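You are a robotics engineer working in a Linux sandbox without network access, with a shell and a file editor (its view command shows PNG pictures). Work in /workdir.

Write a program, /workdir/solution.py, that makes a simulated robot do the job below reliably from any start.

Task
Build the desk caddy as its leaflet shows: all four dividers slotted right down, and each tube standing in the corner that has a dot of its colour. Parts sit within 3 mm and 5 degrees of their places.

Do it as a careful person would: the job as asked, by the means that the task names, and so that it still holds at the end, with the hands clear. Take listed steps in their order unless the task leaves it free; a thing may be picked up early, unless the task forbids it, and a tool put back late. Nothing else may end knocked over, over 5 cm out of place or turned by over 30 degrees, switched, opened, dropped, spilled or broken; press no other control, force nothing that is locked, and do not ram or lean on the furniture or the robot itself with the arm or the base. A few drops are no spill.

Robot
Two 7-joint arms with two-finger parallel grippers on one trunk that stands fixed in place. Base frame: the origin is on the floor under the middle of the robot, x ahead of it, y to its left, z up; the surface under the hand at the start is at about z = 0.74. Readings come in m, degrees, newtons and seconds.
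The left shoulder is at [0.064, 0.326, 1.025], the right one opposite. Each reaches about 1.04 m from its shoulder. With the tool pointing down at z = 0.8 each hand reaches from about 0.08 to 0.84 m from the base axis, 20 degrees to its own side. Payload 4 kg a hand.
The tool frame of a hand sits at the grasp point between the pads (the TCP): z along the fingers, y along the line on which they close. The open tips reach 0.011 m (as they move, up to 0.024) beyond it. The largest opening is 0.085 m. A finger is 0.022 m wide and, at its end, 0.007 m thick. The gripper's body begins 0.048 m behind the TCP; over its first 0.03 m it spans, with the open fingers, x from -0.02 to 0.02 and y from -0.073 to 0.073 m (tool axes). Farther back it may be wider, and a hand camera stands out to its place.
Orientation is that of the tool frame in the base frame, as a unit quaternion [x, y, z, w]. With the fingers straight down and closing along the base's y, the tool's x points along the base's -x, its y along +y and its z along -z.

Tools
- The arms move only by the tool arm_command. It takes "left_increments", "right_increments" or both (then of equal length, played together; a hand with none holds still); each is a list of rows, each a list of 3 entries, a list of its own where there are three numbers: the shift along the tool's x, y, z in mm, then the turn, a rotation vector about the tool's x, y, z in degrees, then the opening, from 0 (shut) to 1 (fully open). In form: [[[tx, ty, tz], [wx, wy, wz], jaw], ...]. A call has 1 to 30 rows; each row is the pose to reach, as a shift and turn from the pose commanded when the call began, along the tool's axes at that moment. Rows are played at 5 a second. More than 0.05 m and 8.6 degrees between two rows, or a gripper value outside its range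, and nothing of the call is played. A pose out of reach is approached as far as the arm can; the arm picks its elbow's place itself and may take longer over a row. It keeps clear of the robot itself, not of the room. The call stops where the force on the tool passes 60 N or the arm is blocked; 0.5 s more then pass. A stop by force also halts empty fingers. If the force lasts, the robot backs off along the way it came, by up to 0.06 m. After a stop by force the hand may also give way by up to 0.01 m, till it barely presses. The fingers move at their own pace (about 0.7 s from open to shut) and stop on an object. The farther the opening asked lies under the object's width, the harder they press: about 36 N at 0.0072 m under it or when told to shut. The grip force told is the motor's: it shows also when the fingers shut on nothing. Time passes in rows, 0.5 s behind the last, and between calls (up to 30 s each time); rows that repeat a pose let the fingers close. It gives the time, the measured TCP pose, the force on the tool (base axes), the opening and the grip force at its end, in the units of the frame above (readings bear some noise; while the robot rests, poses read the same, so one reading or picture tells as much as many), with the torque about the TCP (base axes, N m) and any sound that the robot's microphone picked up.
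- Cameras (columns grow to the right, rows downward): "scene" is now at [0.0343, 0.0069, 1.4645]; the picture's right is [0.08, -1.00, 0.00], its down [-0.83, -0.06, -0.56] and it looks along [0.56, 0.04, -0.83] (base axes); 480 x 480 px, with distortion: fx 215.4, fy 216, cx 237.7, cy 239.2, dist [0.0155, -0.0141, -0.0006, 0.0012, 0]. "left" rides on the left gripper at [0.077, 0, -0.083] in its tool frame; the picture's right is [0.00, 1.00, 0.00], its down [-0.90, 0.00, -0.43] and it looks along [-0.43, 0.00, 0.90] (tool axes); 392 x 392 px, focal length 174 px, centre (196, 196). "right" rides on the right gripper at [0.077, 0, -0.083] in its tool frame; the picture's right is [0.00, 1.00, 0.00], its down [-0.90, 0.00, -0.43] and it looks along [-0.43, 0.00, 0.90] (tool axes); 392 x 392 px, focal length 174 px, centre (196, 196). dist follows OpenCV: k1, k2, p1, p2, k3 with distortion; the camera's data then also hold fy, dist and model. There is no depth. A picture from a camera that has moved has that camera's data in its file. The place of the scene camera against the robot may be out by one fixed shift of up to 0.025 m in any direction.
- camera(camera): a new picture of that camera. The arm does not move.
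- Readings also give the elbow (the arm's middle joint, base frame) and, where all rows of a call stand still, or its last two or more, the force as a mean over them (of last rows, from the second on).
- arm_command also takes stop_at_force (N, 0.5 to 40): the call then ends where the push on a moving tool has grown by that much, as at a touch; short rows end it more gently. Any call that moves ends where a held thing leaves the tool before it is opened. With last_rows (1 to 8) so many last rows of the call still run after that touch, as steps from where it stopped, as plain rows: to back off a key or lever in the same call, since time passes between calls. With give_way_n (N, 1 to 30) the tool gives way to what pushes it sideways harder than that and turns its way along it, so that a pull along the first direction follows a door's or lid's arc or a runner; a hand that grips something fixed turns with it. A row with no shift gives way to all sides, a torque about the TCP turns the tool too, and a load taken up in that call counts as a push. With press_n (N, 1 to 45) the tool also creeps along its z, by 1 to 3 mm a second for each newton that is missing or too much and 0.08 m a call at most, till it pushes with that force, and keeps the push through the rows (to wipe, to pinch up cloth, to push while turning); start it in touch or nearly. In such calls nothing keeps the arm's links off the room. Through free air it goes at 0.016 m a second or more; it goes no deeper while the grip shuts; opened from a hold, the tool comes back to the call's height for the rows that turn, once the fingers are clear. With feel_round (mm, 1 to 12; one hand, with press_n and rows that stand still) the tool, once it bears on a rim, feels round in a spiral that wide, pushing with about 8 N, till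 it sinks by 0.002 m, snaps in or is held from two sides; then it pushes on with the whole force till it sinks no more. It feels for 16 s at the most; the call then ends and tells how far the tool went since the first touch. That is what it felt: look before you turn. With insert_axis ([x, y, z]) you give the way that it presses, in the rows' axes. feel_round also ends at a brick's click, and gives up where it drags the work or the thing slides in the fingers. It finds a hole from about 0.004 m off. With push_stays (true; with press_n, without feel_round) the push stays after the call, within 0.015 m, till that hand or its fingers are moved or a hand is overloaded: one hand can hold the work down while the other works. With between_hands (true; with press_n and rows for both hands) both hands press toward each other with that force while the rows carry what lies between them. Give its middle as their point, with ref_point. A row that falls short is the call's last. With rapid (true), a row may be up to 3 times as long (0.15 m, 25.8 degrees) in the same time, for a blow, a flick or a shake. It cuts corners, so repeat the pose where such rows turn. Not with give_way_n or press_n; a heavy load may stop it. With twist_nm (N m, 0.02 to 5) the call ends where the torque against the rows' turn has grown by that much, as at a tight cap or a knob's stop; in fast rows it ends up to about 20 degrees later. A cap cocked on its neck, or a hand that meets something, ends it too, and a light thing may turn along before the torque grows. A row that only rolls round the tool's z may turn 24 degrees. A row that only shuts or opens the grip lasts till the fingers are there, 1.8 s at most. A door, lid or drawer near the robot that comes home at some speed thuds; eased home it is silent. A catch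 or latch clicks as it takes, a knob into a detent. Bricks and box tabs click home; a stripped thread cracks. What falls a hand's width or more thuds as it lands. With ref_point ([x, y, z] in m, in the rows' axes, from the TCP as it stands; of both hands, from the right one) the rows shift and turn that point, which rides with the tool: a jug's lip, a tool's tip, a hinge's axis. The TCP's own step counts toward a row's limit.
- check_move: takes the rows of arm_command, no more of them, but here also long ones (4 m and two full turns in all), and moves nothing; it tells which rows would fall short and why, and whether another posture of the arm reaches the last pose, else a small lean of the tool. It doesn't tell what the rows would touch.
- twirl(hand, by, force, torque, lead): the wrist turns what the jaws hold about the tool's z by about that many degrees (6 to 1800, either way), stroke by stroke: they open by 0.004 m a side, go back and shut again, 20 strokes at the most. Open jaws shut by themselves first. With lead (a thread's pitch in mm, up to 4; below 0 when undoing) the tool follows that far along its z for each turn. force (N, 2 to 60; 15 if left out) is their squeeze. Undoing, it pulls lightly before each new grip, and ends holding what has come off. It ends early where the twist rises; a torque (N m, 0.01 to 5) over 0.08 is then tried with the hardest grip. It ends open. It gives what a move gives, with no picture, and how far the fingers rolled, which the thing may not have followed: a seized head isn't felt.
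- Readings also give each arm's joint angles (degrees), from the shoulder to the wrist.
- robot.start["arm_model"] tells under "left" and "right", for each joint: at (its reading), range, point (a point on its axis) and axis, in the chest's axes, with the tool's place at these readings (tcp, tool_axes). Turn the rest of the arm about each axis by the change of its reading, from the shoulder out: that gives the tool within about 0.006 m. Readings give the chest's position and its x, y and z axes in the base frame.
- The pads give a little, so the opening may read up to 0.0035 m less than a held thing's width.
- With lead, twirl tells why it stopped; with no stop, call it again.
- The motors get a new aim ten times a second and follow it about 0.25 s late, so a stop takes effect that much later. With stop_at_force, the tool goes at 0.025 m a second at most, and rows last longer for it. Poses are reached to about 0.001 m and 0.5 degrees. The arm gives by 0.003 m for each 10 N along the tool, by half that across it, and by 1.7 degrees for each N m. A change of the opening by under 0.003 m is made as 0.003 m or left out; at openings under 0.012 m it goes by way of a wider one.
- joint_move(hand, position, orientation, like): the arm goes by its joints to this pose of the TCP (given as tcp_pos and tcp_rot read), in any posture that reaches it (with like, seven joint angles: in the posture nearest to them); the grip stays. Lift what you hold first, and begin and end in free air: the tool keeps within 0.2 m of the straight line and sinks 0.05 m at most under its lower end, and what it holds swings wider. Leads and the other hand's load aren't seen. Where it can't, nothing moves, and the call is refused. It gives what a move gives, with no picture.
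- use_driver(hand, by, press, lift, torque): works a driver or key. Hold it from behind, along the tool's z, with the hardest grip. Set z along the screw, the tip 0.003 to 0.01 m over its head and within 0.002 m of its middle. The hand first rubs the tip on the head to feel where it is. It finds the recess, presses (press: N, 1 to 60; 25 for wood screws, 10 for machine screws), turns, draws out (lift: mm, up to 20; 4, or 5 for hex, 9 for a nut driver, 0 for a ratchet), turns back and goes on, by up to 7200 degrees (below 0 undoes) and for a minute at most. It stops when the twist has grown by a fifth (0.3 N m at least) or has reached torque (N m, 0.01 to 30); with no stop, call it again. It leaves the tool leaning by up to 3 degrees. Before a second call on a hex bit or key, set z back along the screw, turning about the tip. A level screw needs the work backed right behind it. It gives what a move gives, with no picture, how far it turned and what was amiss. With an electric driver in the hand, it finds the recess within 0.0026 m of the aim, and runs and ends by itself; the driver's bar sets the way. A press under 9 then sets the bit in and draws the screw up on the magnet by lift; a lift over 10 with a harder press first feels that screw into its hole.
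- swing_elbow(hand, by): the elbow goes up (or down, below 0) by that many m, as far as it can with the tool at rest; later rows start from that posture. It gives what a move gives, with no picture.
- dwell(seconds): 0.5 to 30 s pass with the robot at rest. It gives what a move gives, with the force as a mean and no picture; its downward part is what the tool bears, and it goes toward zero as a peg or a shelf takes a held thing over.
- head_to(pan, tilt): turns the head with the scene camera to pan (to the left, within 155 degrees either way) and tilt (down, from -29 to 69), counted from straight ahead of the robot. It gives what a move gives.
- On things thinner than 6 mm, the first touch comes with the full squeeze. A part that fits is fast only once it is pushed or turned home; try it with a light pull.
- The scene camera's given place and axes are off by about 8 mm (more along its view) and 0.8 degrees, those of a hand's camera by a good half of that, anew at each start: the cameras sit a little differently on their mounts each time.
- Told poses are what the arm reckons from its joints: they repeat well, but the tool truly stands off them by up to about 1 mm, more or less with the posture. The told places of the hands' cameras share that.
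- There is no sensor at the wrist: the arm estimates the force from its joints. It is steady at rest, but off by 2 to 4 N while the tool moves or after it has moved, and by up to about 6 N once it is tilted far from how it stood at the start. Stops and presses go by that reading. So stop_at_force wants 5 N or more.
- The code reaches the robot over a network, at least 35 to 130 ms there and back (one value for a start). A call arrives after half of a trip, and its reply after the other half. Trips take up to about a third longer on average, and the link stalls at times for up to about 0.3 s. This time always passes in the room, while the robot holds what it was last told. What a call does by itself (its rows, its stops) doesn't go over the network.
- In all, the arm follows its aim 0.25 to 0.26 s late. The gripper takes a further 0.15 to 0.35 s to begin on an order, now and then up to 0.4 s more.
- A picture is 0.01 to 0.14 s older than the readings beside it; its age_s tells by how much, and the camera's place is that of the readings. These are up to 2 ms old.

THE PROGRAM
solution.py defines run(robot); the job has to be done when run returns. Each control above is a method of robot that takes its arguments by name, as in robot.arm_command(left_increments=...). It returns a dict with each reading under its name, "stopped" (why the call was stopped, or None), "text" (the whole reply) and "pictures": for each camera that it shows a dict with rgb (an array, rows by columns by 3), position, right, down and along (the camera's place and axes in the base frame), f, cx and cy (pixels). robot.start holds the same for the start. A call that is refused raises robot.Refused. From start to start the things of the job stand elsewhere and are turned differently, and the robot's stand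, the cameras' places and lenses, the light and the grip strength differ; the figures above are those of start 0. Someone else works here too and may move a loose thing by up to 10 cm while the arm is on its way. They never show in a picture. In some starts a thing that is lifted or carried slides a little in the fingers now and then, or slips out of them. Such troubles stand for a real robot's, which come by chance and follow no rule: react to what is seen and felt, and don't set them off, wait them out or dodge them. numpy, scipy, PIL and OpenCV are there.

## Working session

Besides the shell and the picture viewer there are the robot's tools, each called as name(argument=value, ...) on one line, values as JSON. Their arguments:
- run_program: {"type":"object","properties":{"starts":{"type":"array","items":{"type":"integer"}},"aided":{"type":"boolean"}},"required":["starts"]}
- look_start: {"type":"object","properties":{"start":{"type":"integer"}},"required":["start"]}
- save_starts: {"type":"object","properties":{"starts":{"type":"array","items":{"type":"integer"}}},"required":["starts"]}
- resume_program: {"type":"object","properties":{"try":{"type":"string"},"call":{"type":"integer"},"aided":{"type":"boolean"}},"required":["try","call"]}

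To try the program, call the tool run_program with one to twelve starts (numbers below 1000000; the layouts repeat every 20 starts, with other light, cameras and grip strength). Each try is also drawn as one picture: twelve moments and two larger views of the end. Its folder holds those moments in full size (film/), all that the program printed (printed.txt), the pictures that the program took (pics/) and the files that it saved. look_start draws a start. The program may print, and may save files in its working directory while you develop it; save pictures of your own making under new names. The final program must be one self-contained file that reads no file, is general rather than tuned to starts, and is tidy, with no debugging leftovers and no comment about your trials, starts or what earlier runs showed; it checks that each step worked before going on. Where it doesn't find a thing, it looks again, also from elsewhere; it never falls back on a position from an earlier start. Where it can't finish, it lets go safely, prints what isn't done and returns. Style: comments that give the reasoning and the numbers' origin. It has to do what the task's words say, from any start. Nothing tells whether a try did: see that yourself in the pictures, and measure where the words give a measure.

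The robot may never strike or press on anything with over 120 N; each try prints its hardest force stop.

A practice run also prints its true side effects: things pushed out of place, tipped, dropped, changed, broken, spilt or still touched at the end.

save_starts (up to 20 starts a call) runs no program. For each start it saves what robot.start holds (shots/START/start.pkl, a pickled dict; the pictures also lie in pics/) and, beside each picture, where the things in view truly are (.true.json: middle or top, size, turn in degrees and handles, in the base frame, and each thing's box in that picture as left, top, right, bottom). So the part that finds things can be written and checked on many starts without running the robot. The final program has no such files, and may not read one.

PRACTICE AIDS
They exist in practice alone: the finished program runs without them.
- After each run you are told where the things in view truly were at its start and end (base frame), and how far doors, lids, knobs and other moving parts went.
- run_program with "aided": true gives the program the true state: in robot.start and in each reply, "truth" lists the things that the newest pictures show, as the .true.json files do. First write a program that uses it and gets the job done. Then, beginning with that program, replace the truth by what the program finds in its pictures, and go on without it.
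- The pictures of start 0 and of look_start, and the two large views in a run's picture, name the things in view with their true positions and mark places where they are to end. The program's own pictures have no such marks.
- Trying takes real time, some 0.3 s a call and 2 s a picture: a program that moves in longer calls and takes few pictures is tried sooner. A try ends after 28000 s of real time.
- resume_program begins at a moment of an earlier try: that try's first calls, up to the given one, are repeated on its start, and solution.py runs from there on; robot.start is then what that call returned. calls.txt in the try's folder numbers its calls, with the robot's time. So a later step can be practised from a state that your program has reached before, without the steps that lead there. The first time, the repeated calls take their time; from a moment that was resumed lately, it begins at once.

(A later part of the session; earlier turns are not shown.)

```bash
cd /workdir; ls -la . src dev runs; wc -l src/*.py; cat src/a_geometry.py
```

```text
.:
total 88
drwxr-xr-x  8 agent agent  4096 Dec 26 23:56 .
drwxr-xr-x 22 root  root   4096 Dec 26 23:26 ..
drwxr-xr-x  2 agent agent  4096 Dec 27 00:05 dev
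drwxr-xr-x  2 agent agent  4096 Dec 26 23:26 pics
drwxr-xr-x 34 agent agent  4096 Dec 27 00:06 runs
drwxr-xr-x 22 agent agent  4096 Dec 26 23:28 shots
-rw-r--r--  1 agent agent 56103 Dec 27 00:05 solution.py
drwxr-xr-x  2 agent agent  4096 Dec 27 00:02 src
drwxr-xr-x  3 agent agent  4096 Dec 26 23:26 start0

dev:
total 84
drwxr-xr-x 2 agent agent 4096 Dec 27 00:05 .
drwxr-xr-x 8 agent agent 4096 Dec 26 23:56 ..
-rw-r--r-- 1 agent agent 8636 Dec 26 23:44 aided1.py
-rw-r--r-- 1 agent agent  661 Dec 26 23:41 anom.py
-rw-r--r-- 1 agent agent 1736 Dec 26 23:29 base.py
-rwxr-xr-x 1 agent agent  209 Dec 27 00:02 build.sh
-rw-r--r-- 1 agent agent 1486 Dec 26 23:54 col.py
-rw-r--r-- 1 agent agent 1114 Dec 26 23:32 geo1.py
-rw-r--r-- 1 agent agent 3227 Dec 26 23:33 geo2.py
-rw-r--r-- 1 agent agent 1943 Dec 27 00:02 hooks.py
-rw-r--r-- 1 agent agent  950 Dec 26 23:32 kin.py
-rw-r--r-- 1 agent agent 3769 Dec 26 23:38 m1.py
-rw-r--r-- 1 agent agent  536 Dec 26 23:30 mont.py
-rw-r--r-- 1 agent agent 2324 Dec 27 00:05 off.py
-rw-r--r-- 1 agent agent 1479 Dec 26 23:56 t1.py
-rw-r--r-- 1 agent agent 1338 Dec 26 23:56 t2.py
-rw-r--r-- 1 agent agent 2244 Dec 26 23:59 t3.py
-rw-r--r-- 1 agent agent 1349 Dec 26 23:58 t4.py
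-rw-r--r-- 1 agent agent  578 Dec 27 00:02 x_survey.py

runs:
total 136
drwxr-xr-x 34 agent agent 4096 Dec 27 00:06 .
drwxr-xr-x  8 agent agent 4096 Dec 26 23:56 ..
drwxr-xr-x  3 agent agent 4096 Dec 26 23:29 002_start2
drwxr-xr-x  4 agent agent 4096 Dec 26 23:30 003_start4
drwxr-xr-x  4 agent agent 4096 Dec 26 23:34 004_start4
drwxr-xr-x  4 agent agent 4096 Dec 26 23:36 005_start4
drwxr-xr-x  4 agent agent 4096 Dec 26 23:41 006_start11
drwxr-xr-x  4 agent agent 4096 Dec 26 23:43 007_start0
drwxr-xr-x  4 agent agent 4096 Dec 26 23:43 007_start1
drwxr-xr-x  4 agent agent 4096 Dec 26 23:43 007_start2
drwxr-xr-x  4 agent agent 4096 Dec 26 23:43 007_start3
drwxr-xr-x  4 agent agent 4096 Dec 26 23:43 007_start4
drwxr-xr-x  4 agent agent 4096 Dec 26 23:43 007_start5
drwxr-xr-x  4 agent agent 4096 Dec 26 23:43 007_start6
drwxr-xr-x  4 agent agent 4096 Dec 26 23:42 007_start7
drwxr-xr-x  4 agent agent 4096 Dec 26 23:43 007_start8
drwxr-xr-x  4 agent agent 4096 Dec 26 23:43 007_start9
drwxr-xr-x  4 agent agent 4096 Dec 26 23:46 008_start12
drwxr-xr-x  4 agent agent 4096 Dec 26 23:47 008_start13
drwxr-xr-x  4 agent agent 4096 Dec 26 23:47 008_start14
drwxr-xr-x  4 agent agent 4096 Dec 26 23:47 008_start17
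drwxr-xr-x  4 agent agent 4096 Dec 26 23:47 008_start24
drwxr-xr-x  4 agent agent 4096 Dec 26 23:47 008_start27
drwxr-xr-x  4 agent agent 4096 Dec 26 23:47 008_start4
drwxr-xr-x  4 agent agent 4096 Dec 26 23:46 008_start7
drwxr-xr-x  4 agent agent 4096 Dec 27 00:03 009_start0
drwxr-xr-x  4 agent agent 4096 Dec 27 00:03 009_start11
drwxr-xr-x  4 agent agent 4096 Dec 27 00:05 009_start4
drwxr-xr-x  4 agent agent 4096 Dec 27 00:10 010_start0
drwxr-xr-x  4 agent agent 4096 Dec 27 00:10 010_start10
drwxr-xr-x  4 agent agent 4096 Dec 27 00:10 010_start11
drwxr-xr-x  4 agent agent 4096 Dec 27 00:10 010_start2
drwxr-xr-x  4 agent agent 4096 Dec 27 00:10 010_start3
drwxr-xr-x  4 agent agent 4096 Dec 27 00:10 010_start5

src:
total 68
drwxr-xr-x 2 agent agent  4096 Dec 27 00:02 .
drwxr-xr-x 8 agent agent  4096 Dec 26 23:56 ..
-rw-r--r-- 1 agent agent 14105 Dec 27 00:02 a_geometry.py
-rw-r--r-- 1 agent agent 12431 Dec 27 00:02 b_vision.py
-rw-r--r-- 1 agent agent 15658 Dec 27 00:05 c_motion.py
-rw-r--r-- 1 agent agent 11388 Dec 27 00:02 d_bench.py
  327 src/a_geometry.py
  229 src/b_vision.py
  315 src/c_motion.py
  208 src/d_bench.py
 1079 total
"""Builds the desk caddy: three short dividers, the long one, then the tall and the short tubes.

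Every thing is a known shape whose pose is fitted to the hand cameras' pictures. One hand carries
a part while the other's camera watches it over its place. Each step starts from what is seen, so
a part that was moved, or that slipped from the fingers, is found again and fetched where it lies.

Lengths are in metres and angles in degrees. Sizes of things were measured in close pictures.
"""
import functools
import itertools

import cv2
import numpy as np
from scipy.spatial import cKDTree
from scipy.spatial.transform import Rotation

MM = 0.001
X, Y, Z = np.eye(3)
TABLE_Z = 0.74              # from the task
MAT_Z = TABLE_Z + 9 * MM    # the blue mat's top


class Setback(Exception):
    """A step did not work; the work goes on from a fresh look."""


# ---------------------------------------------------------------------------------------------
# Poses: 4 x 4 matrices that take a thing's own coordinates to the base frame.

def frame(position=(0, 0, 0), axes=np.eye(3)):
    pose = np.eye(4)
    pose[:3, :3], pose[:3, 3] = axes, position
    return pose


def spin(axis, degrees):
    return frame(axes=cv2.Rodrigues(np.radians(degrees) * np.asarray(axis, float))[0])


def inverse(pose):
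    return frame(-pose[:3, 3] @ pose[:3, :3], pose[:3, :3].T)


def moved(pose, points):
    """The points under one pose, or under each of an array of poses."""
    return points @ np.swapaxes(pose[..., :3, :3], -1, -2) + pose[..., None, :3, 3]


def nudged(pose, step):
    """The pose shifted by step[:3] and turned by step[3:], both in its own axes."""
    return pose @ frame(step[:3]) @ spin(step[3:], 1)


def rotation_between(a, b):
    """The rotation vector, in a's axes, that turns pose a into pose b."""
    return Rotation.from_matrix(a[:3, :3].T @ b[:3, :3]).as_rotvec(degrees=True)


def unit(vector):
    return vector / np.maximum(np.linalg.norm(vector, axis=-1, keepdims=True), 1e-12)


def angle(a, b):
    return np.degrees(np.arccos(np.clip(unit(a) @ unit(b), -1, 1)))


def bearing(vector):
    return np.degrees(np.arctan2(vector[1], vector[0]))


def wrapped(degrees):
    return (degrees + 180) % 360 - 180


def tipping(a, b):
    """The shortest turn that takes direction a to direction b."""
    return spin(unit(np.cross(a, b)), angle(a, b))


def pointing_down(heading, lean=0):
    """Tool axes with the camera toward `heading`; a positive lean tips the wrist that way too."""
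    return spin(Z, heading) @ spin(Y, lean) @ spin(X, 180)


def spread(shift, turn):
    """How unsure a pose is: mm along and degrees about its own axes (one number for all three)."""
    return np.r_[np.broadcast_to(shift, 3) * MM, np.broadcast_to(turn, 3)]


def pose_grid(xs, ys, zs, turns):
    """All combinations of these coordinates and turns, as an array of poses."""
    places = np.array(list(itertools.product(xs, ys, zs)))
    poses = np.tile(np.float32(turns), (len(places), 1, 1))
    poses[:, :3, 3] = np.repeat(places, len(turns), axis=0)
    return poses


def trace(corners, step):
    """Evenly spaced points round a closed polygon, and its direction at each."""
    points, along = [], []
    for a, b in zip(corners, np.roll(corners, -1, axis=0)):
        count = max(1, round(np.linalg.norm(b - a) / step))
        points += [a + (b - a) * (k + 0.5) / count for k in range(count)]
        along += [unit(b - a)] * count
    return np.array(points), np.array(along)


def rectangle(half_x, half_y, z, step):
    """Points and directions anticlockwise round a level rectangle."""
    signs = np.array([(1, -1), (1, 1), (-1, 1), (-1, -1)])
    return trace(np.c_[signs * (half_x, half_y), np.full(4, z)], step)


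# ---------------------------------------------------------------------------------------------
# Things. Each has boxes (what it fills), skin (points on its surface), edges (what a picture of
# it is fitted to) and probes (points whose colour tells that it is there).

def box(x, y, z):
    """A box from three ranges in mm; a single number h stands for -h to h."""
    return np.array([(-r, r) if np.isscalar(r) else sorted(r) for r in (x, y, z)]).T * MM


class Thing:
    def __init__(self, name, boxes):
        self.name, self.boxes, self.pose = name, np.array(boxes), None

    @property
    def place(self):
        return self.pose[:3, 3]

    def corners(self):
        return np.array([c for low, high in self.boxes for c in itertools.product(*zip(low, high))])

    def skin(self):
        # Points 6 mm apart: the thinnest part of the hand, a 7 mm finger, can't pass between them.
        points = []
        for low, high in self.boxes:
            ticks = [np.linspace(a, b, 2 + int((b - a) / (6 * MM))) for a, b in zip(low, high)]
            grid = np.stack(np.meshgrid(*ticks), -1).reshape(-1, 3)
            points.append(grid[((grid == low) | (grid == high)).any(1)])
        return np.concatenate(points)

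    def depth_of(self, points):
        """How far these points (own frame) lie outside the thing; negative inside."""
        outside = np.maximum(self.boxes[:, None, 0] - points, points - self.boxes[:, None, 1])
        distance = np.linalg.norm(np.maximum(outside, 0), axis=2) + np.minimum(outside.max(2), 0)
        return distance.min(0)

    def edges(self, eye):
        """Groups of (colour on the thing's side, points, direction along, direction outward)."""
        raise NotImplementedError


class Mat(Thing):
    """The blue mat, 340 x 760 mm; its frame is the middle of its top."""

    def __init__(self):
        super().__init__("mat", [box(170, 380, (-9, 0))])
        self.probes = [(rectangle(162 * MM, 372 * MM, 0, 0.06)[0], "grey", 1),
                       (rectangle(178 * MM, 388 * MM, -9 * MM, 0.06)[0], "card", 1)]


class Leaflet(Thing):
    """The front of the leaflet's stand; its frame is the middle of its foot, z up the sheet."""
    SLOPE = spin(Y, 20)

    def __init__(self):
        super().__init__("leaflet", [box((0, 4), 210, (0, 282))])
        margin = [(0, y, 6) for y in range(-200, 201, 40)]
        margin += [(0, y, z) for y in (-204, 204) for z in (30, 60, 90, 120, 150)]
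        table = [(-10, y, 0) for y in range(-200, 201, 40)]
        table += [(x, y, 0) for y in (-222, 222) for x in (0, 10, 20)]
        self.probes = [(np.array(margin) * MM, "grey", 1),
                       (moved(inverse(self.SLOPE), np.array(table) * MM), "card", 1)]


class Rack(Thing):
    """A slotted block fixed on the mat, 10.5 mm longer at each end than the divider it holds."""

    def __init__(self, card):
        half = card.length / 2 + 10.5 * MM
        super().__init__("rack", [box(half / MM, 12, (0, 16))])
        top = rectangle(half - 4 * MM, 7 * MM, 16 * MM, half / 4)[0]
        around = rectangle(half + 9 * MM, 24 * MM, 0, 20 * MM)[0]
        self.probes = [(top, "card", 1), (around, "grey", 1)]


class Shell(Thing):
    """The pink tray; its frame is the middle of its underside, y along its length."""
    HALF = np.array([50.9, 99.4]) * MM
    WALL, RIM, FLOOR = 4.3 * MM, 46 * MM, 3.5 * MM
    SLOT_PITCH = 48.4 * MM
    CORNER = np.array([24.2, 72.6]) * MM    # middle of a corner cell, and of its dot

    def __init__(self):
        boxes = [box(47, 95, (0, 3.5))]
        for s in (-1, 1):
            boxes += [box((s * 46.7, s * 50.7), 99.2, (0, 46)), box(50.7, (s * 95.2, s * 99.2), (0, 46)),
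                      box(5, (s * 92.2, s * 95.2), (0, 46))]
            boxes += [box((s * 43.7, s * 46.7), (y - 5, y + 5), (0, 46)) for y in (-48.4, 0, 48.4)]
        super().__init__("shell", boxes)
        wall = self.HALF - self.WALL / 2
        self.probes = [(rectangle(*wall, 42 * MM, 0.04)[0], "pink", 1),
                       (rectangle(*wall, 12 * MM, 0.06)[0], "pink", 0.5),
                       (rectangle(*(wall + 10 * MM), self.RIM, 0.06)[0], "pink", -0.3),
                       (rectangle(*(wall + 45 * MM), 0, 0.08)[0], "grey", 0.5),
                       (rectangle(10 * MM, 40 * MM, 20 * MM, 0.04)[0], "card", 0.5)]

    def edges(self, eye):
        groups = []
        for half, side in ((self.HALF, 1), (self.HALF - self.WALL, -1)):
            points, along = rectangle(*half, self.RIM, 5 * MM)
            groups.append(("rim", points, along, side * np.cross(along, Z)))
        return groups


class Card(Thing):
    """A divider; its frame is its middle, x along it, z up and y through it."""
    THICKNESS, WING = 3.2 * MM, 41 * MM     # the wings stand as high as the short dividers

    def __init__(self, name, long):
        self.long = long
        if long:
            self.length, self.height = 189 * MM, 112 * MM
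            boxes = [box(94.5, 1.6, (-56, -15)), box(43, 1.6, (-15, 56))]
            half = [(1.8, -35), (3.2, -56), (45.2, -56), (46.6, -35), (50.2, -35), (51.6, -56),
                    (94.5, -56), (94.5, -15), (46, -15), (40, 42), (34.5, 52), (25, 56)]
            holes = [[(18, 41), (24, 38.5), (26.6, 32), (24, 25.5), (18, 23)]]
        else:
            self.length, self.height = 92 * MM, 41 * MM
            boxes = [box(46, 1.6, 20.5)]
            half = [(46, -20.5), (46, 20.5), (4, 20.5), (2, 18), (1.8, -0.5)]
            holes = []
        super().__init__(name, boxes)
        # Only the right half is listed above; the left one mirrors it.
        loops = [np.array([(x, 0, z) for x, z in side] + [(-x, 0, z) for x, z in side[::-1]]) * MM
                 for side in [half] + holes]
        self.outline, self.along = map(np.concatenate, zip(*(trace(p, 3 * MM) for p in loops)))
        self.outward = np.cross(Y, self.along)

    def edges(self, eye):
        # The silhouette runs where the eye sees either the face or the cut edge, but not both.
        cut_seen = ((eye - self.outline) * self.outward).sum(1) > 0
        groups = []
        for side in (-1, 1):
            on = cut_seen != (side * eye[1] > self.THICKNESS / 2)
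            groups.append(("card", self.outline[on] + side * self.THICKNESS / 2 * Y, self.along[on],
                           unit(self.outward[on] + side * Y)))
        return groups


class Tube(Thing):
    """A paper tube; its frame is its middle, z along it. Both ends are alike."""
    RADIUS, BORE = 21 * MM, 19 * MM
    BAND = 8 * MM, 13 * MM      # a white band lies this far from each end

    def __init__(self, colour, height):
        self.colour, self.height = colour, height
        steps = np.radians([20, 45, 70])
        super().__init__(colour + " tube", [box(22 * np.cos(a), 22 * np.sin(a), height / MM / 2)
                                            for a in steps])
        # Any point near the axis shows the tube's colour from the side, whichever side that is.
        axis = [(x, y, z * height) for x, y in ((14 * MM, 0), (-14 * MM, 0), (0, 14 * MM), (0, -14 * MM))
                for z in (-0.28, 0, 0.28)]
        around = [p for z in (-0.25, 0.25) for p in self.ring(np.arange(0, 360, 60), z * height, 30 * MM)]
        ends = [(0, 0, s * (height / 2 + 14 * MM)) for s in (-1, 1)]
        self.probes = [(np.array(axis), colour, 1), (np.array(around + ends), colour, -0.6)]

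    @staticmethod
    def ring(degrees, z, radius):
        turns = np.radians(degrees)
        return np.c_[radius * np.cos(turns), radius * np.sin(turns), np.full(len(turns), z)]

    def skin(self):
        levels = np.linspace(-self.height / 2, self.height / 2, 2 + int(self.height / (6 * MM)))
        return np.concatenate([self.ring(np.arange(0, 360, 15), z, self.RADIUS) for z in levels])

    def edges(self, eye):
        def arc(colour, degrees, z, radius, outward):
            radial = self.ring(degrees, 0, 1)
            out = outward[0] * radial + outward[1] * Z
            return colour, self.ring(degrees, z, radius), np.cross(Z, radial), out

        # The side that is seen lies within `seen` degrees of the eye's bearing.
        toward = bearing(eye)
        seen = np.degrees(np.arccos(min(1, self.RADIUS / np.hypot(eye[0], eye[1]))))
        near = toward + np.linspace(-0.8, 0.8, 9) * seen
        groups = []
        for end in (-1, 1):
            z = end * self.height / 2
            if seen > 30:
                groups += [arc(self.colour, near, z - end * inset, self.RADIUS, (0, end * side))
                           for inset, side in ((0, 1), (self.BAND[0], -1), (self.BAND[1], 1))]
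            if end * (eye[2] - z) > 0.4 * np.linalg.norm(eye - z * Z):
                groups.append(arc("light", np.arange(0, 360, 15), z, self.BORE, (-1, 0)))
        if seen > 30:
            levels = np.arange(-self.height / 2 + 16 * MM, self.height / 2 - 15 * MM, 4 * MM)
            for side in (-1, 1):
                radial = self.ring(np.full(len(levels), toward + side * seen), 0, 1)
                groups.append((self.colour, radial * self.RADIUS + levels[:, None] * Z,
                               np.tile(Z, (len(levels), 1)), radial))
        return groups


def tip_reach(width):
    """How far the fingertips stand beyond the TCP: 24 mm shut, 11 mm open, on a 57 mm link."""
    link = 57.15 * MM
    return 24.3 * MM - link + np.sqrt(link ** 2 - (width / 2 - 5.1 * MM) ** 2)


@functools.lru_cache(None)
def hand_shape(width_mm):
    """The gripper, its camera and the wrist in the tool frame, at this opening."""
    pad, tip = width_mm / 2, tip_reach(width_mm * MM) / MM
    boxes = [box(20, 62 + width_mm / 8, (-100, -48)),   # linkage: 73 mm to each side when open
             box(39, 44, (-160, -66)),                  # motor
             box((55, 95), 18, (-112, -76)),            # camera
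             box((30, 90), 48, (-200, -135)),           # the wrist's own camera bar
             box(48, 48, (-350, -140))]                 # wrist
    for s in (-1, 1):
        boxes += [box(11, (s * pad, s * (pad + 7.5)), (tip - 19, tip)),
                  box(12, (s * pad, s * (pad + 14)), (tip - 37, tip - 19)),
                  box(19.5, (s * (pad + 1), s * (pad + 32)), (-48, tip - 37))]
    return Thing("hand", boxes)
```

```bash
cd /workdir; cat src/b_vision.py
```

```text
# ---------------------------------------------------------------------------------------------
# Pictures, and fitting things to them.

# Colours as (log R/G, log B/G), which shade leaves alone; a camera's cast moves them by some 0.05.
# "card" is also the table's wood, "grey" the mat and white paper.
COLOURS = {"blue": (-0.42, 0.50), "green": (-0.55, -0.66), "purple": (0.40, 0.63),
           "yellow": (0.21, -1.20), "pink": (0.44, 0.08), "card": (0.23, -0.42), "grey": (-0.03, 0.0)}


def sampled(image, pixels):
    """The image between its pixels, at an array (..., n, 2) of places."""
    flat = np.float32(pixels).reshape(-1, pixels.shape[-2], 2)
    parts = [cv2.remap(image, flat[k:k + 30000], None, cv2.INTER_LINEAR, borderMode=cv2.BORDER_REPLICATE)
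             for k in range(0, len(flat), 30000)]   # remap takes under 32768 rows
    return np.concatenate(parts).reshape(pixels.shape[:-1] + image.shape[2:])


def first_hits(eye, rays, solids):
    """How far each ray (unit length) goes before it enters one of the (thing, pose) solids."""
    nearest = np.full(len(rays), np.inf, np.float32)
    for thing, pose in solids:
        start = (eye - pose[:3, 3]) @ pose[:3, :3]
        slope = np.float32(1 / (rays @ pose[:3, :3] + 1e-9)).T
        for low, high in np.float32(thing.boxes - start):
            a, b = low[:, None] * slope, high[:, None] * slope
            enter, leave = np.minimum(a, b).max(0), np.maximum(a, b).min(0)
            nearest = np.where((enter > 0) & (enter < leave), np.minimum(nearest, enter), nearest)
    return nearest


class View:
    """A picture, where it was taken from, and the hands as they stood then."""

    def __init__(self, picture, hands, arm=None):
        self.rgb = np.float32(picture["rgb"])
        self.told = frame(picture["position"],
                          np.column_stack([picture[k] for k in ("right", "down", "along")]))
        self.focal = np.array([picture["f"], picture.get("fy", picture["f"])])
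        self.middle = np.array([picture["cx"], picture["cy"]]) - 0.5    # as an array index
        self.size = np.array(self.rgb.shape[1::-1])
        self.hands, self.arm = hands, arm
        self.anchor = np.eye(4)     # a correction for this one picture
        self.maps = {}

    @property
    def pose(self):
        return self.anchor @ self.told @ (self.arm.mount if self.arm else np.eye(4))

    def pixels(self, points):
        """Points in the camera's frame as pixels. Only the scene camera's lens distorts, by
        under a pixel on the table, and that camera serves for rough places alone."""
        return points[..., :2] / np.maximum(points[..., 2:], MM) * self.focal + self.middle

    def rays(self, pixels):
        slopes = (pixels - self.middle) / self.focal
        return unit(np.c_[slopes, np.ones(len(slopes))]) @ self.pose[:3, :3].T

    def shows(self, pixels, border=3):
        return ((pixels > border) & (pixels < self.size - 1 - border)).all(-1)

    def hides(self, points, solids):
        """Which points (base frame) lie behind a hand or a solid; 2 mm allow for touching."""
        eye = self.pose[:3, 3]
        distance = np.linalg.norm(points - eye, axis=1)
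        return first_hits(eye, unit(points - eye), self.hands + solids) < distance - 2 * MM

    def depth_map(self, solids):
        """The distance to the nearest hand or solid, for every second pixel."""
        grid = np.stack(np.meshgrid(*(np.arange(0, n, 2) for n in self.size)), -1)
        depth = first_hits(self.pose[:3, 3], self.rays(grid.reshape(-1, 2)), self.hands + solids)
        return depth.reshape(grid.shape[:2])

    def likeness(self, colour):
        """An image that is about 1 higher on this colour than off it."""
        if not self.maps:
            log = np.log(cv2.GaussianBlur(self.rgb, (0, 0), 0.6) + 6)
            chroma = np.dstack([log[..., 0] - log[..., 1], log[..., 2] - log[..., 1]])
            distance = np.array([np.linalg.norm(chroma - np.float32(c), axis=2) for c in COLOURS.values()])
            for k, name in enumerate(COLOURS):
                other = np.delete(distance, k, 0).min(0)
                self.maps[name] = np.clip(2 * other / (other + distance[k]) - 0.5, 0, 1)
            self.maps["light"] = 2 * log.mean(2)
            # The rim is both brighter than the walls and redder than the mat.
            self.maps["rim"] = self.rgb @ np.float32([1, -0.7, 0.2]) / 30
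        return self.maps[colour]

    def find_edges(self, thing, pose, reach, solids):
        """Looks across each visible edge point, `reach` pixels each way, for the edge in the
        picture. Gives the points, where the edge is, its normal, and 0 to 1 for how clear it is."""
        to_camera = inverse(self.pose) @ pose
        groups = thing.edges(inverse(to_camera)[:3, 3])
        if not groups:
            return None
        colours = np.repeat([group[0] for group in groups], [len(group[1]) for group in groups])
        points, along, outward = (np.concatenate([group[k] for group in groups]) for k in (1, 2, 3))
        local = moved(to_camera, points)
        pixels = self.pixels(local)
        tangent = self.pixels(moved(to_camera, points + along * MM)) - pixels
        normal = unit(tangent[:, ::-1] * (1, -1))
        across = ((self.pixels(moved(to_camera, points + outward * MM)) - pixels) * normal).sum(1)
        normal *= np.sign(across)[:, None]
        # An edge that is seen end-on has no sides to tell apart.
        scale = MM * self.focal[0] / np.maximum(local[:, 2], MM)
        keep = (np.linalg.norm(tangent, axis=1) > 0.25 * scale) & (np.abs(across) > 0.12 * scale)
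        keep &= self.shows(pixels) & ~self.hides(moved(pose, points), solids)
        if not keep.any():
            return None
        colours, points, pixels, normal = colours[keep], points[keep], pixels[keep], normal[keep]

        offsets = np.arange(-reach - 2, reach + 2.1, 0.5)
        line = pixels[:, None] + offsets[:, None] * normal[:, None]
        beside = 1.2 * (normal[:, ::-1] * (1, -1))[:, None]
        rgb = sum(sampled(self.rgb, line + k * beside) for k in (-1, 0, 1)) / 3
        like = np.empty(line.shape[:2])
        for colour in set(colours):
            like[colours == colour] = sampled(self.likeness(colour), line[colours == colour])
        # Card also meets card, so there a change of shade alone counts for half.
        gate = like[:, :-4] - np.where(colours == "card", 0.5, 1)[:, None] * like[:, 4:]
        change = np.linalg.norm(rgb[:, 3:-1] - rgb[:, 1:-3], axis=2)
        offsets = offsets[2:-2]
        contrast = change / (0.12 * rgb[:, 2:-2].max(2) + 5)
        peaks = (change[:, 1:-1] >= change[:, :-2]) & (change[:, 1:-1] >= change[:, 2:])
        merit = (peaks * (np.tanh(contrast) * np.clip(gate, 0, 1))[:, 1:-1])
        best = np.argmax(merit * np.exp(-0.5 * (offsets[1:-1] / reach) ** 2), axis=1)
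        rows = np.arange(len(best))
        before, top, after = (change[rows, best + k] for k in range(3))
        vertex = 0.5 * (after - before) / np.maximum(2 * top - before - after, 1e-6)
        found = offsets[best + 1] + 0.5 * np.clip(vertex, -0.5, 0.5)
        return points, pixels + found[:, None] * normal, normal, np.clip(merit[rows, best] / 0.35, 0, 1)


class Fit:
    """A pose fitted to the edges in some views.

    `unsure` holds the pose to its first guess (see spread; 0 fixes a direction). With
    `mount_unsure`, the camera's seat on its hand is fitted too. `support` is the share of the
    visible outline that the pictures bear out, `seen` the number of visible outline points.
    """

    def __init__(self, thing, guess, views, solids, unsure, reaches=(5, 3, 2, 1.5),
                 mount_unsure=np.zeros(6)):
        sigma = np.r_[unsure, mount_unsure]
        free = np.flatnonzero(sigma)
        state = np.zeros(12)
        self.pose, self.mount = guess, np.eye(4)

        def misses(state, marks):
            pose, mount = nudged(guess, state[:6]), inverse(nudged(np.eye(4), state[6:]))
            return np.concatenate([
                ((view.pixels(moved(mount @ to_view @ pose, points)) - found) * normal).sum(1)
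                for view, to_view, (points, found, normal, _) in marks])

        for reach in reaches:
            marks = []
            for view in views:
                # Moving the thing against the camera stands in for moving the camera.
                shown = view.pose @ inverse(self.mount) @ inverse(view.pose) @ self.pose
                edges = view.find_edges(thing, shown, reach, solids)
                if edges:
                    marks.append((view, inverse(view.pose), edges))
            if not marks:
                self.support = self.seen = 0
                return
            clear = np.concatenate([edges[3] for _, _, edges in marks])
            miss = misses(state, marks)
            slopes = np.column_stack([(misses(state + 0.01 * sigma * np.eye(12)[k], marks) - miss) / 0.01
                                      for k in free])
            step = np.zeros(len(free))
            for _ in range(6):
                # Cauchy weights shed wrong edges. Neighbouring points err alike, so each counts
                # as if it were good to a pixel only.
                weight = clear / (1 + ((miss + slopes @ step) / (0.3 * reach)) ** 2)
                normal = slopes.T @ (weight[:, None] * slopes) + np.eye(len(free))
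                step = -np.linalg.solve(normal, slopes.T @ (weight * miss) + state[free] / sigma[free])
            state[free] += step * sigma[free]
            self.pose, self.mount = nudged(guess, state[:6]), nudged(np.eye(4), state[6:])
            self.support, self.seen = np.mean(clear * (np.abs(miss + slopes @ step) < 1)), len(clear)


class ColourSearch:
    """Finds a thing roughly, by how well its probes land on their colours in the views."""

    def __init__(self, thing, views, solids):
        self.points = np.float32(np.concatenate([points for points, _, _ in thing.probes]))
        self.thing = thing
        self.views = [(view, view.depth_map(solids)) for view in views]

    def scores(self, poses):
        if len(poses) > 20000:
            return np.concatenate([self.scores(poses[k:k + 20000]) for k in range(0, len(poses), 20000)])
        gained = np.zeros((len(self.thing.probes), len(poses)))
        counted = np.zeros_like(gained)
        for view, depth in self.views:
            local = moved(np.float32(inverse(view.pose) @ poses), self.points)
            pixels = view.pixels(local)
            column, row = np.int32(np.clip(pixels, 0, view.size - 1)).transpose(2, 0, 1)
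            visible = view.shows(pixels) & (np.linalg.norm(local, axis=2) < depth[row // 2, column // 2])
            start = 0
            for k, (points, colour, _) in enumerate(self.thing.probes):
                part = np.s_[:, start:start + len(points)]
                gained[k] += (view.likeness(colour)[row[part], column[part]] * visible[part]).mean(1)
                counted[k] += visible[part].mean(1)
                start += len(points)
        # Half a view of nothing is added, so that a pose that is hardly in sight can't win.
        weights = np.array([weight for _, _, weight in self.thing.probes])
        return weights @ (gained / (counted + 0.5)) / weights[weights > 0].sum()

    def polished(self, pose, unsure):
        """Climbs the score from this pose by shrinking random steps (base axes)."""
        random = np.random.default_rng(0)
        for scale in (1, 1, 0.7, 0.5, 0.35, 0.25, 0.15):
            steps = random.normal(size=(250, 6)) * unsure * scale
            poses = np.tile(pose, (len(steps), 1, 1))
            poses[1:, :3, :3] = Rotation.from_rotvec(steps[1:, 3:], degrees=True).as_matrix() @ pose[:3, :3]
            poses[1:, :3, 3] += steps[1:, :3]
            scores = self.scores(poses)
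            pose = poses[np.argmax(scores)]
        return pose, scores.max()

    def best(self, poses, unsure, count=1, apart=0.03):
        """The `count` best (pose, score) among these poses, polished and `apart` from each other."""
        scores, found = self.scores(poses), []
        while len(found) < count and scores.max() > -np.inf:
            pose = np.float64(poses[np.argmax(scores)])
            scores[np.linalg.norm(poses[:, :3, 3] - pose[:3, 3], axis=1) < apart] = -np.inf
            found.append(self.polished(pose, unsure))
        return sorted(found, key=lambda entry: -entry[1])
```

```bash
cd /workdir; cat src/c_motion.py
```

```text
# ---------------------------------------------------------------------------------------------
# The arms.

# The hand camera in the tool frame, as the task gives it.
CAMERA = frame((0.077, 0, -0.083)) @ spin(Y, -25.5) @ spin(Z, 90)
FULL_OPENING = 0.085
# No part can stand higher than the long divider's handle in the shell (0.865). A hand that stays
# above this is safe while some part's place is unknown.
ABOVE_ALL = 0.885


def tilt_and_heading(tool):
    """Splits the tool's turn into a tipping from straight down (a vector) and a heading."""
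    tip = tipping(-Z, tool[:3, 2])
    return rotation_between(np.eye(4), tip), bearing(tip[:3, :3].T @ tool[:3, 0])


def raised(pose, z):
    return frame((pose[0, 3], pose[1, 3], z), pose[:3, :3])


def sweep(a, b, step, long_way=False):
    """Tool poses from a to b, `step` m and 7 degrees apart at most (a row may have 8.6)."""
    (tilt_a, heading), (tilt_b, heading_b) = tilt_and_heading(a), tilt_and_heading(b)
    turn = wrapped(heading_b - heading)
    if long_way:
        turn -= np.copysign(360, turn)
    shift = b[:3, 3] - a[:3, 3]
    count = int(np.ceil(max(1, np.linalg.norm(shift) / step,
                            (abs(turn) + 0.6 * np.linalg.norm(tilt_b - tilt_a)) / 7,
                            np.linalg.norm(tilt_b - tilt_a) / 6)))
    return [frame(a[:3, 3] + share * shift) @ spin(tilt_a + share * (tilt_b - tilt_a), 1)
            @ pointing_down(heading + share * turn) for share in np.arange(1, count + 1) / count]


class Room:
    """What one hand has to keep clear of, as things stand."""

    def __init__(self, arm, without=()):
        self.arm, self.bench = arm, arm.bench
        solids = self.bench.solids(arm.load, *without)
        self.other_bones = None
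        if arm.other not in without:
            solids.append(arm.other.hand)
            self.other_bones = arm.other.bones(arm.other.pose)
        self.points = np.concatenate([moved(pose, thing.skin) for thing, pose in solids])

    def thing_gap(self, thing, pose):
        """The gap between this thing and the others, up to 30 mm."""
        local = (self.points - pose[:3, 3]) @ pose[:3, :3]
        low, high = thing.boxes[:, 0].min(0) - 30 * MM, thing.boxes[:, 1].max(0) + 30 * MM
        local = local[((local > low) & (local < high)).all(1)]
        return thing.depth_of(local).min(initial=30 * MM)

    def ground_gap(self, thing, pose):
        corners = moved(pose, thing.corners)
        # The table ends 0.24 m beyond each end of the mat, on one side at a wall.
        side = 0.60 - np.abs(moved(inverse(self.bench.mat.pose), corners)[:, 1]).max()
        return min((corners[:, 2] - self.bench.ground(corners)).min(), side)

    def gap(self, tool, width, ground=True):
        """The smallest gap round the hand at this pose; the arms keep 0.11 m between their axes."""
        hand = hand_shape(round(width / MM))
        gap = self.thing_gap(hand, tool)
        if ground:
            gap = min(gap, self.ground_gap(hand, tool))
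        if self.other_bones is not None:
            apart = np.linalg.norm(self.arm.bones(tool)[:, None] - self.other_bones, axis=2)
            gap = min(gap, apart.min() - 0.11)
        return gap

    def moving_gap(self, tool):
        """The same for the hand as it is now, with what it holds."""
        arm = self.arm
        gap = self.gap(tool, arm.width)
        if arm.load:
            pose = tool @ arm.hold
            gap = min(gap, self.thing_gap(arm.load, pose), self.ground_gap(arm.load, pose))
        return gap


class Arm:
    # Shoulder to elbow, elbow to wrist, wrist to TCP: from robot.start["arm_model"].
    UPPER, FORE, HAND = 0.4208, 0.3143, 0.3095

    def __init__(self, bench, name):
        self.bench, self.name = bench, name
        self.side = 1 if name == "left" else -1
        self.shoulder = np.array([0.06, 0.335 * self.side, 1.025])
        self.other = None
        self.mount = np.eye(4)          # how the camera truly sits, against its told pose
        self.aim, self.jaw = self.pose, FULL_OPENING    # as last commanded
        self.load = self.hold = None    # the held part, and its pose in the tool frame

    @property
    def pose(self):
        now = self.bench.readings
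        return frame(now[self.name + "_tcp_pos"], Rotation.from_quat(now[self.name + "_tcp_rot"]).as_matrix())

    @property
    def width(self):
        return float(np.clip(self.bench.readings[self.name + "_grip_width"], 0, FULL_OPENING))

    @property
    def hand(self):
        return hand_shape(round(self.width / MM)), self.pose

    @property
    def rest(self):
        """High in front of the arm's own shoulder, where it is in nobody's way."""
        return frame((0.34, 0.32 * self.side, 1.06)) @ pointing_down(0)

    # -- What the arm can reach ---------------------------------------------------------------

    def elbow_and_wrist(self, tool):
        """Both from the shoulder, with the elbow straight up as the arm likes it."""
        wrist = tool[:3, 3] - self.HAND * tool[:3, 2] - self.shoulder
        span = np.linalg.norm(wrist)
        ahead = wrist / span
        foot = min((self.UPPER ** 2 - self.FORE ** 2 + span ** 2) / (2 * span), self.UPPER - MM)
        return foot * ahead + np.sqrt(self.UPPER ** 2 - foot ** 2) * unit(Z - ahead * ahead[2]), wrist

    def bones(self, tool):
        """Points along the forearm and the wrist."""
        elbow, wrist = self.shoulder + self.elbow_and_wrist(tool)
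        return np.r_[np.linspace(elbow, wrist, 8), np.linspace(wrist, tool[:3, 3] - 0.16 * tool[:3, 2], 4)]

    def joints(self, tool):
        """The seven joint angles for this pose, or None if it is out of easy reach."""
        def signed(a, b, axis):
            return np.degrees(np.arctan2(np.cross(a, b) @ axis, a @ b))

        upper, wrist = self.elbow_and_wrist(tool)
        if not 0.27 < np.linalg.norm(wrist) < 0.718:
            return None
        fore, fingers = unit(wrist - upper), tool[:3, 2]
        elbow_axis, wrist_axis = unit(np.cross(upper, fore)), unit(np.cross(fore, fingers))
        q = np.array([-self.side * bearing(wrist), signed(Z, upper, elbow_axis), 0, angle(upper, fore),
                      self.side * signed(elbow_axis, wrist_axis, fore), angle(fore, fingers),
                      self.side * signed(wrist_axis, -tool[:3, 1], fingers)])
        # Well inside the ranges of the arm model, and clear of the straight wrist, where the
        # joints would have to spin.
        return q if q[3] < 138 and abs(q[4]) < 130 and 14 < q[5] < 108 and abs(q[6]) < 152 else None

    def strain(self, tool):
        """How awkward this pose is: about 0 in the middle of the range, infinite out of reach."""
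        q = self.joints(tool)
        if q is None:
            return np.inf
        spare = np.array([q[3] - 24, 138 - q[3], 130 - abs(q[4]), q[5] - 14, 108 - q[5], 152 - abs(q[6])])
        return np.sum(np.clip(1 - spare / 20, 0, 1) ** 2)

    # -- Plain moves --------------------------------------------------------------------------

    def holds(self):
        """Whether something keeps the fingers from the opening that was asked."""
        return self.width > self.jaw + 0.8 * MM

    def play(self, poses, feel=None):
        """Runs through these tool poses. With `feel` (N) it ends at a touch and then gives True."""
        for first in range(0, len(poses), 30):
            part = poses[first:first + 30]
            rows = [[((inverse(self.aim) @ pose)[:3, 3] / MM).tolist(),
                     rotation_between(self.aim, pose).tolist(), self.jaw / FULL_OPENING] for pose in part]
            options = {"stop_at_force": feel} if feel else {}
            reply = self.bench.call("arm_command", **{self.name + "_increments": rows}, **options)
            miss = np.r_[(inverse(part[-1]) @ self.pose)[:3, 3], rotation_between(part[-1], self.pose)]
            astray = np.linalg.norm(miss[:3]) > 8 * MM or np.linalg.norm(miss[3:]) > 3
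            # Rows count from the commanded pose, which isn't told. After a stop it is near the
            # measured one; else the reading corrects it by a part only, as friction scatters that.
            self.aim = self.pose if reply["stopped"] or astray else nudged(part[-1], 0.3 * miss)
            if self.load:
                self.load.pose = self.pose @ self.hold
                if not self.holds():
                    self.bench.note_slip(self)
            if reply["stopped"] and feel:
                return True
            if reply["stopped"] or astray:
                raise Setback(f"the {self.name} hand was held up: {reply['stopped'] or 'out of reach'}")
        return False

    def move(self, goal, step=15 * MM, feel=None):
        return self.play(sweep(self.aim, goal, step), feel)

    def rise(self, by):
        self.move(frame(by * Z) @ self.aim)

    def set_jaw(self, width):
        self.jaw = float(np.clip(width, 0, FULL_OPENING))
        self.play([self.aim])

    def let_go(self, width):
        self.load = None
        self.set_jaw(width)

    def unwind(self):
        """Goes to rest by the joints, into the posture that `joints` reckons with."""
        self.bench.call("joint_move", hand=self.name, position=self.rest[:3, 3].tolist(),
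                        orientation=Rotation.from_matrix(self.rest[:3, :3]).as_quat().tolist(),
                        like=self.joints(self.rest).tolist())
        self.aim = self.pose

    # -- Moves round things -------------------------------------------------------------------

    def passes(self, poses, room, margin, last_joints):
        """The joints at the end of these poses, or None if one is blocked or out of reach."""
        for pose in poses:
            q = self.joints(pose)
            if q is None or (last_joints is not None and np.abs(q - last_joints).max() > 45):
                return None
            last_joints = q
        if any(room.moving_gap(pose) < margin for pose in poses[::-1]):
            return None
        return last_joints

    def route(self, goal, turns):
        """Legs (from, to, long way round) to the goal, or None. `turns` lists ways to go, each
        as the points (x, y) to pass and a cost; each metre of extra height costs 6."""
        room, start = Room(self), self.aim
        margin = min(12 * MM, room.moving_gap(start) - MM, room.moving_gap(goal) - MM)
        level = max(start[2, 3], goal[2, 3])
        options = [(cost + 6 * extra, points, level + extra)
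                   for points, cost in turns for extra in (0, 0.015, 0.03, 0.05, 0.08, 0.12, 0.17, 0.23)]
        ways = [[start, goal]] if not self.load else []
        for _, points, z in sorted(options, key=lambda option: option[0])[:400]:
            # The hand makes its whole turn on the first level leg.
            ways.append([start, raised(start, z), *(frame((*point, z), goal[:3, :3]) for point in points),
                         raised(goal, z), goal])
        first, last = self.joints(start), self.joints(goal)
        winding = 0 if first is None or last is None else -self.side * (last[6] - first[6] + last[0] - first[0])
        tried = {}
        for way in ways:
            legs, q = [], first
            for a, b in zip(way, way[1:]):
                if np.abs(a - b).max() < 0.5 * MM:
                    continue
                # The last joint has stops, so the hand may have to turn the long way round.
                turn = wrapped(tilt_and_heading(b)[1] - tilt_and_heading(a)[1])
                long_way = abs(turn) > 20 and abs(turn - winding) > 180
                key = a.tobytes(), b.tobytes()
                if key not in tried:
                    tried[key] = self.passes(sweep(a, b, 15 * MM, long_way), room, margin, q)
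                q = tried[key]
                if q is None:
                    break
                legs.append((a, b, long_way))
            else:
                return legs
        return None

    def go(self, goal):
        """Travels to the goal clear of everything; the other hand makes way if it has to."""
        turns = self.bench.ways(self, goal)
        legs = None if Room(self).moving_gap(goal) < 0 else self.route(goal, turns)
        if legs is None and not self.other.load and np.abs(self.other.aim - self.other.rest).max() > 0.02:
            self.other.travel(self.other.route(self.other.rest, self.bench.ways(self.other, self.other.rest)))
            legs = self.route(goal, turns)
        self.travel(legs)

    def travel(self, legs):
        if legs is None:
            raise Setback(f"the {self.name} hand finds no clear way")
        for a, b, long_way in legs:
            # 0.1 m/s with a part, 0.2 m/s without; each leg ends at rest, so no corner is cut.
            self.play(sweep(a, b, (20 if self.load else 40) * MM, long_way))

    # -- Looking ------------------------------------------------------------------------------

    def snap(self):
        picture = self.bench.robot.camera(camera=self.name)["pictures"][self.name]
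        return View(picture, [self.hand, self.other.hand], self)

    def viewpoint(self, points, azimuth, tilt, distance, heading=None, without=()):
        """A tool pose from which the camera sees these points, as nearly as can be from the
        `azimuth` side, `tilt` from straight above and at this distance; None if there is none."""
        target = points.mean(0)
        wished = (spin(Z, azimuth) @ spin(Y, tilt))[:3, 2]
        now = tilt_and_heading(self.aim)[1]
        tools, costs = [], []
        for facing, lean in itertools.product(range(0, 360, 15), range(-50, 51, 10)):
            axes = pointing_down(facing, lean)
            turning = abs(wrapped(facing - now)) / 120 if heading is None else abs(wrapped(facing - heading)) / 25
            # The fingers fill the picture's lower part, so the target is put above its middle.
            for right, down, far in itertools.product((-0.4, 0, 0.4), (-0.45, -0.2, 0.05), (1, 1.2, 1.5)):
                ray = (axes @ CAMERA)[:3, :3] @ (right, down, 1) / np.sqrt(1 + right ** 2 + down ** 2)
                tools.append(frame(target - far * distance * ray - (axes @ CAMERA)[:3, 3], axes[:3, :3]))
                costs.append(np.linalg.norm(ray + wished) / 0.25 + 5 * (far - 1) + abs(lean) / 50 + turning
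                             + 1.5 * np.hypot(right, down + 0.2))
        room = Room(self, without)
        hands = [] if self.other in without else [self.other.hand]
        for tool in np.array(tools)[np.argsort(costs)[:2500]]:
            if self.strain(tool) > 0.7:
                continue
            camera = tool @ CAMERA
            local = moved(inverse(camera), points)
            distances = np.linalg.norm(local, axis=1)
            hits = first_hits(camera[:3, 3], unit(points - camera[:3, 3]), hands + [(self.hand[0], tool)])
            # The picture spans 1.13 to each side for each 1 ahead.
            seen = (np.abs(local[:, :2]).max(1) < 1.05 * local[:, 2]) & (hits > distances)
            if seen.mean() >= 0.75 and room.gap(tool, self.width) > 22 * MM:
                return tool
        return None

    def look(self, points, azimuth, tilt, distance, heading=None):
        """Goes to such a viewpoint and gives the picture, in a list that is empty if it can't."""
        tool = self.viewpoint(points, azimuth, tilt, distance, heading,
                              without=() if self.other.load else (self.other,))
        if tool is None:
            return []
        if not self.load and self.jaw < FULL_OPENING and Room(self).gap(self.aim, FULL_OPENING) > 10 * MM:
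            self.jaw = FULL_OPENING
        self.go(tool)
        return [self.snap()]
```

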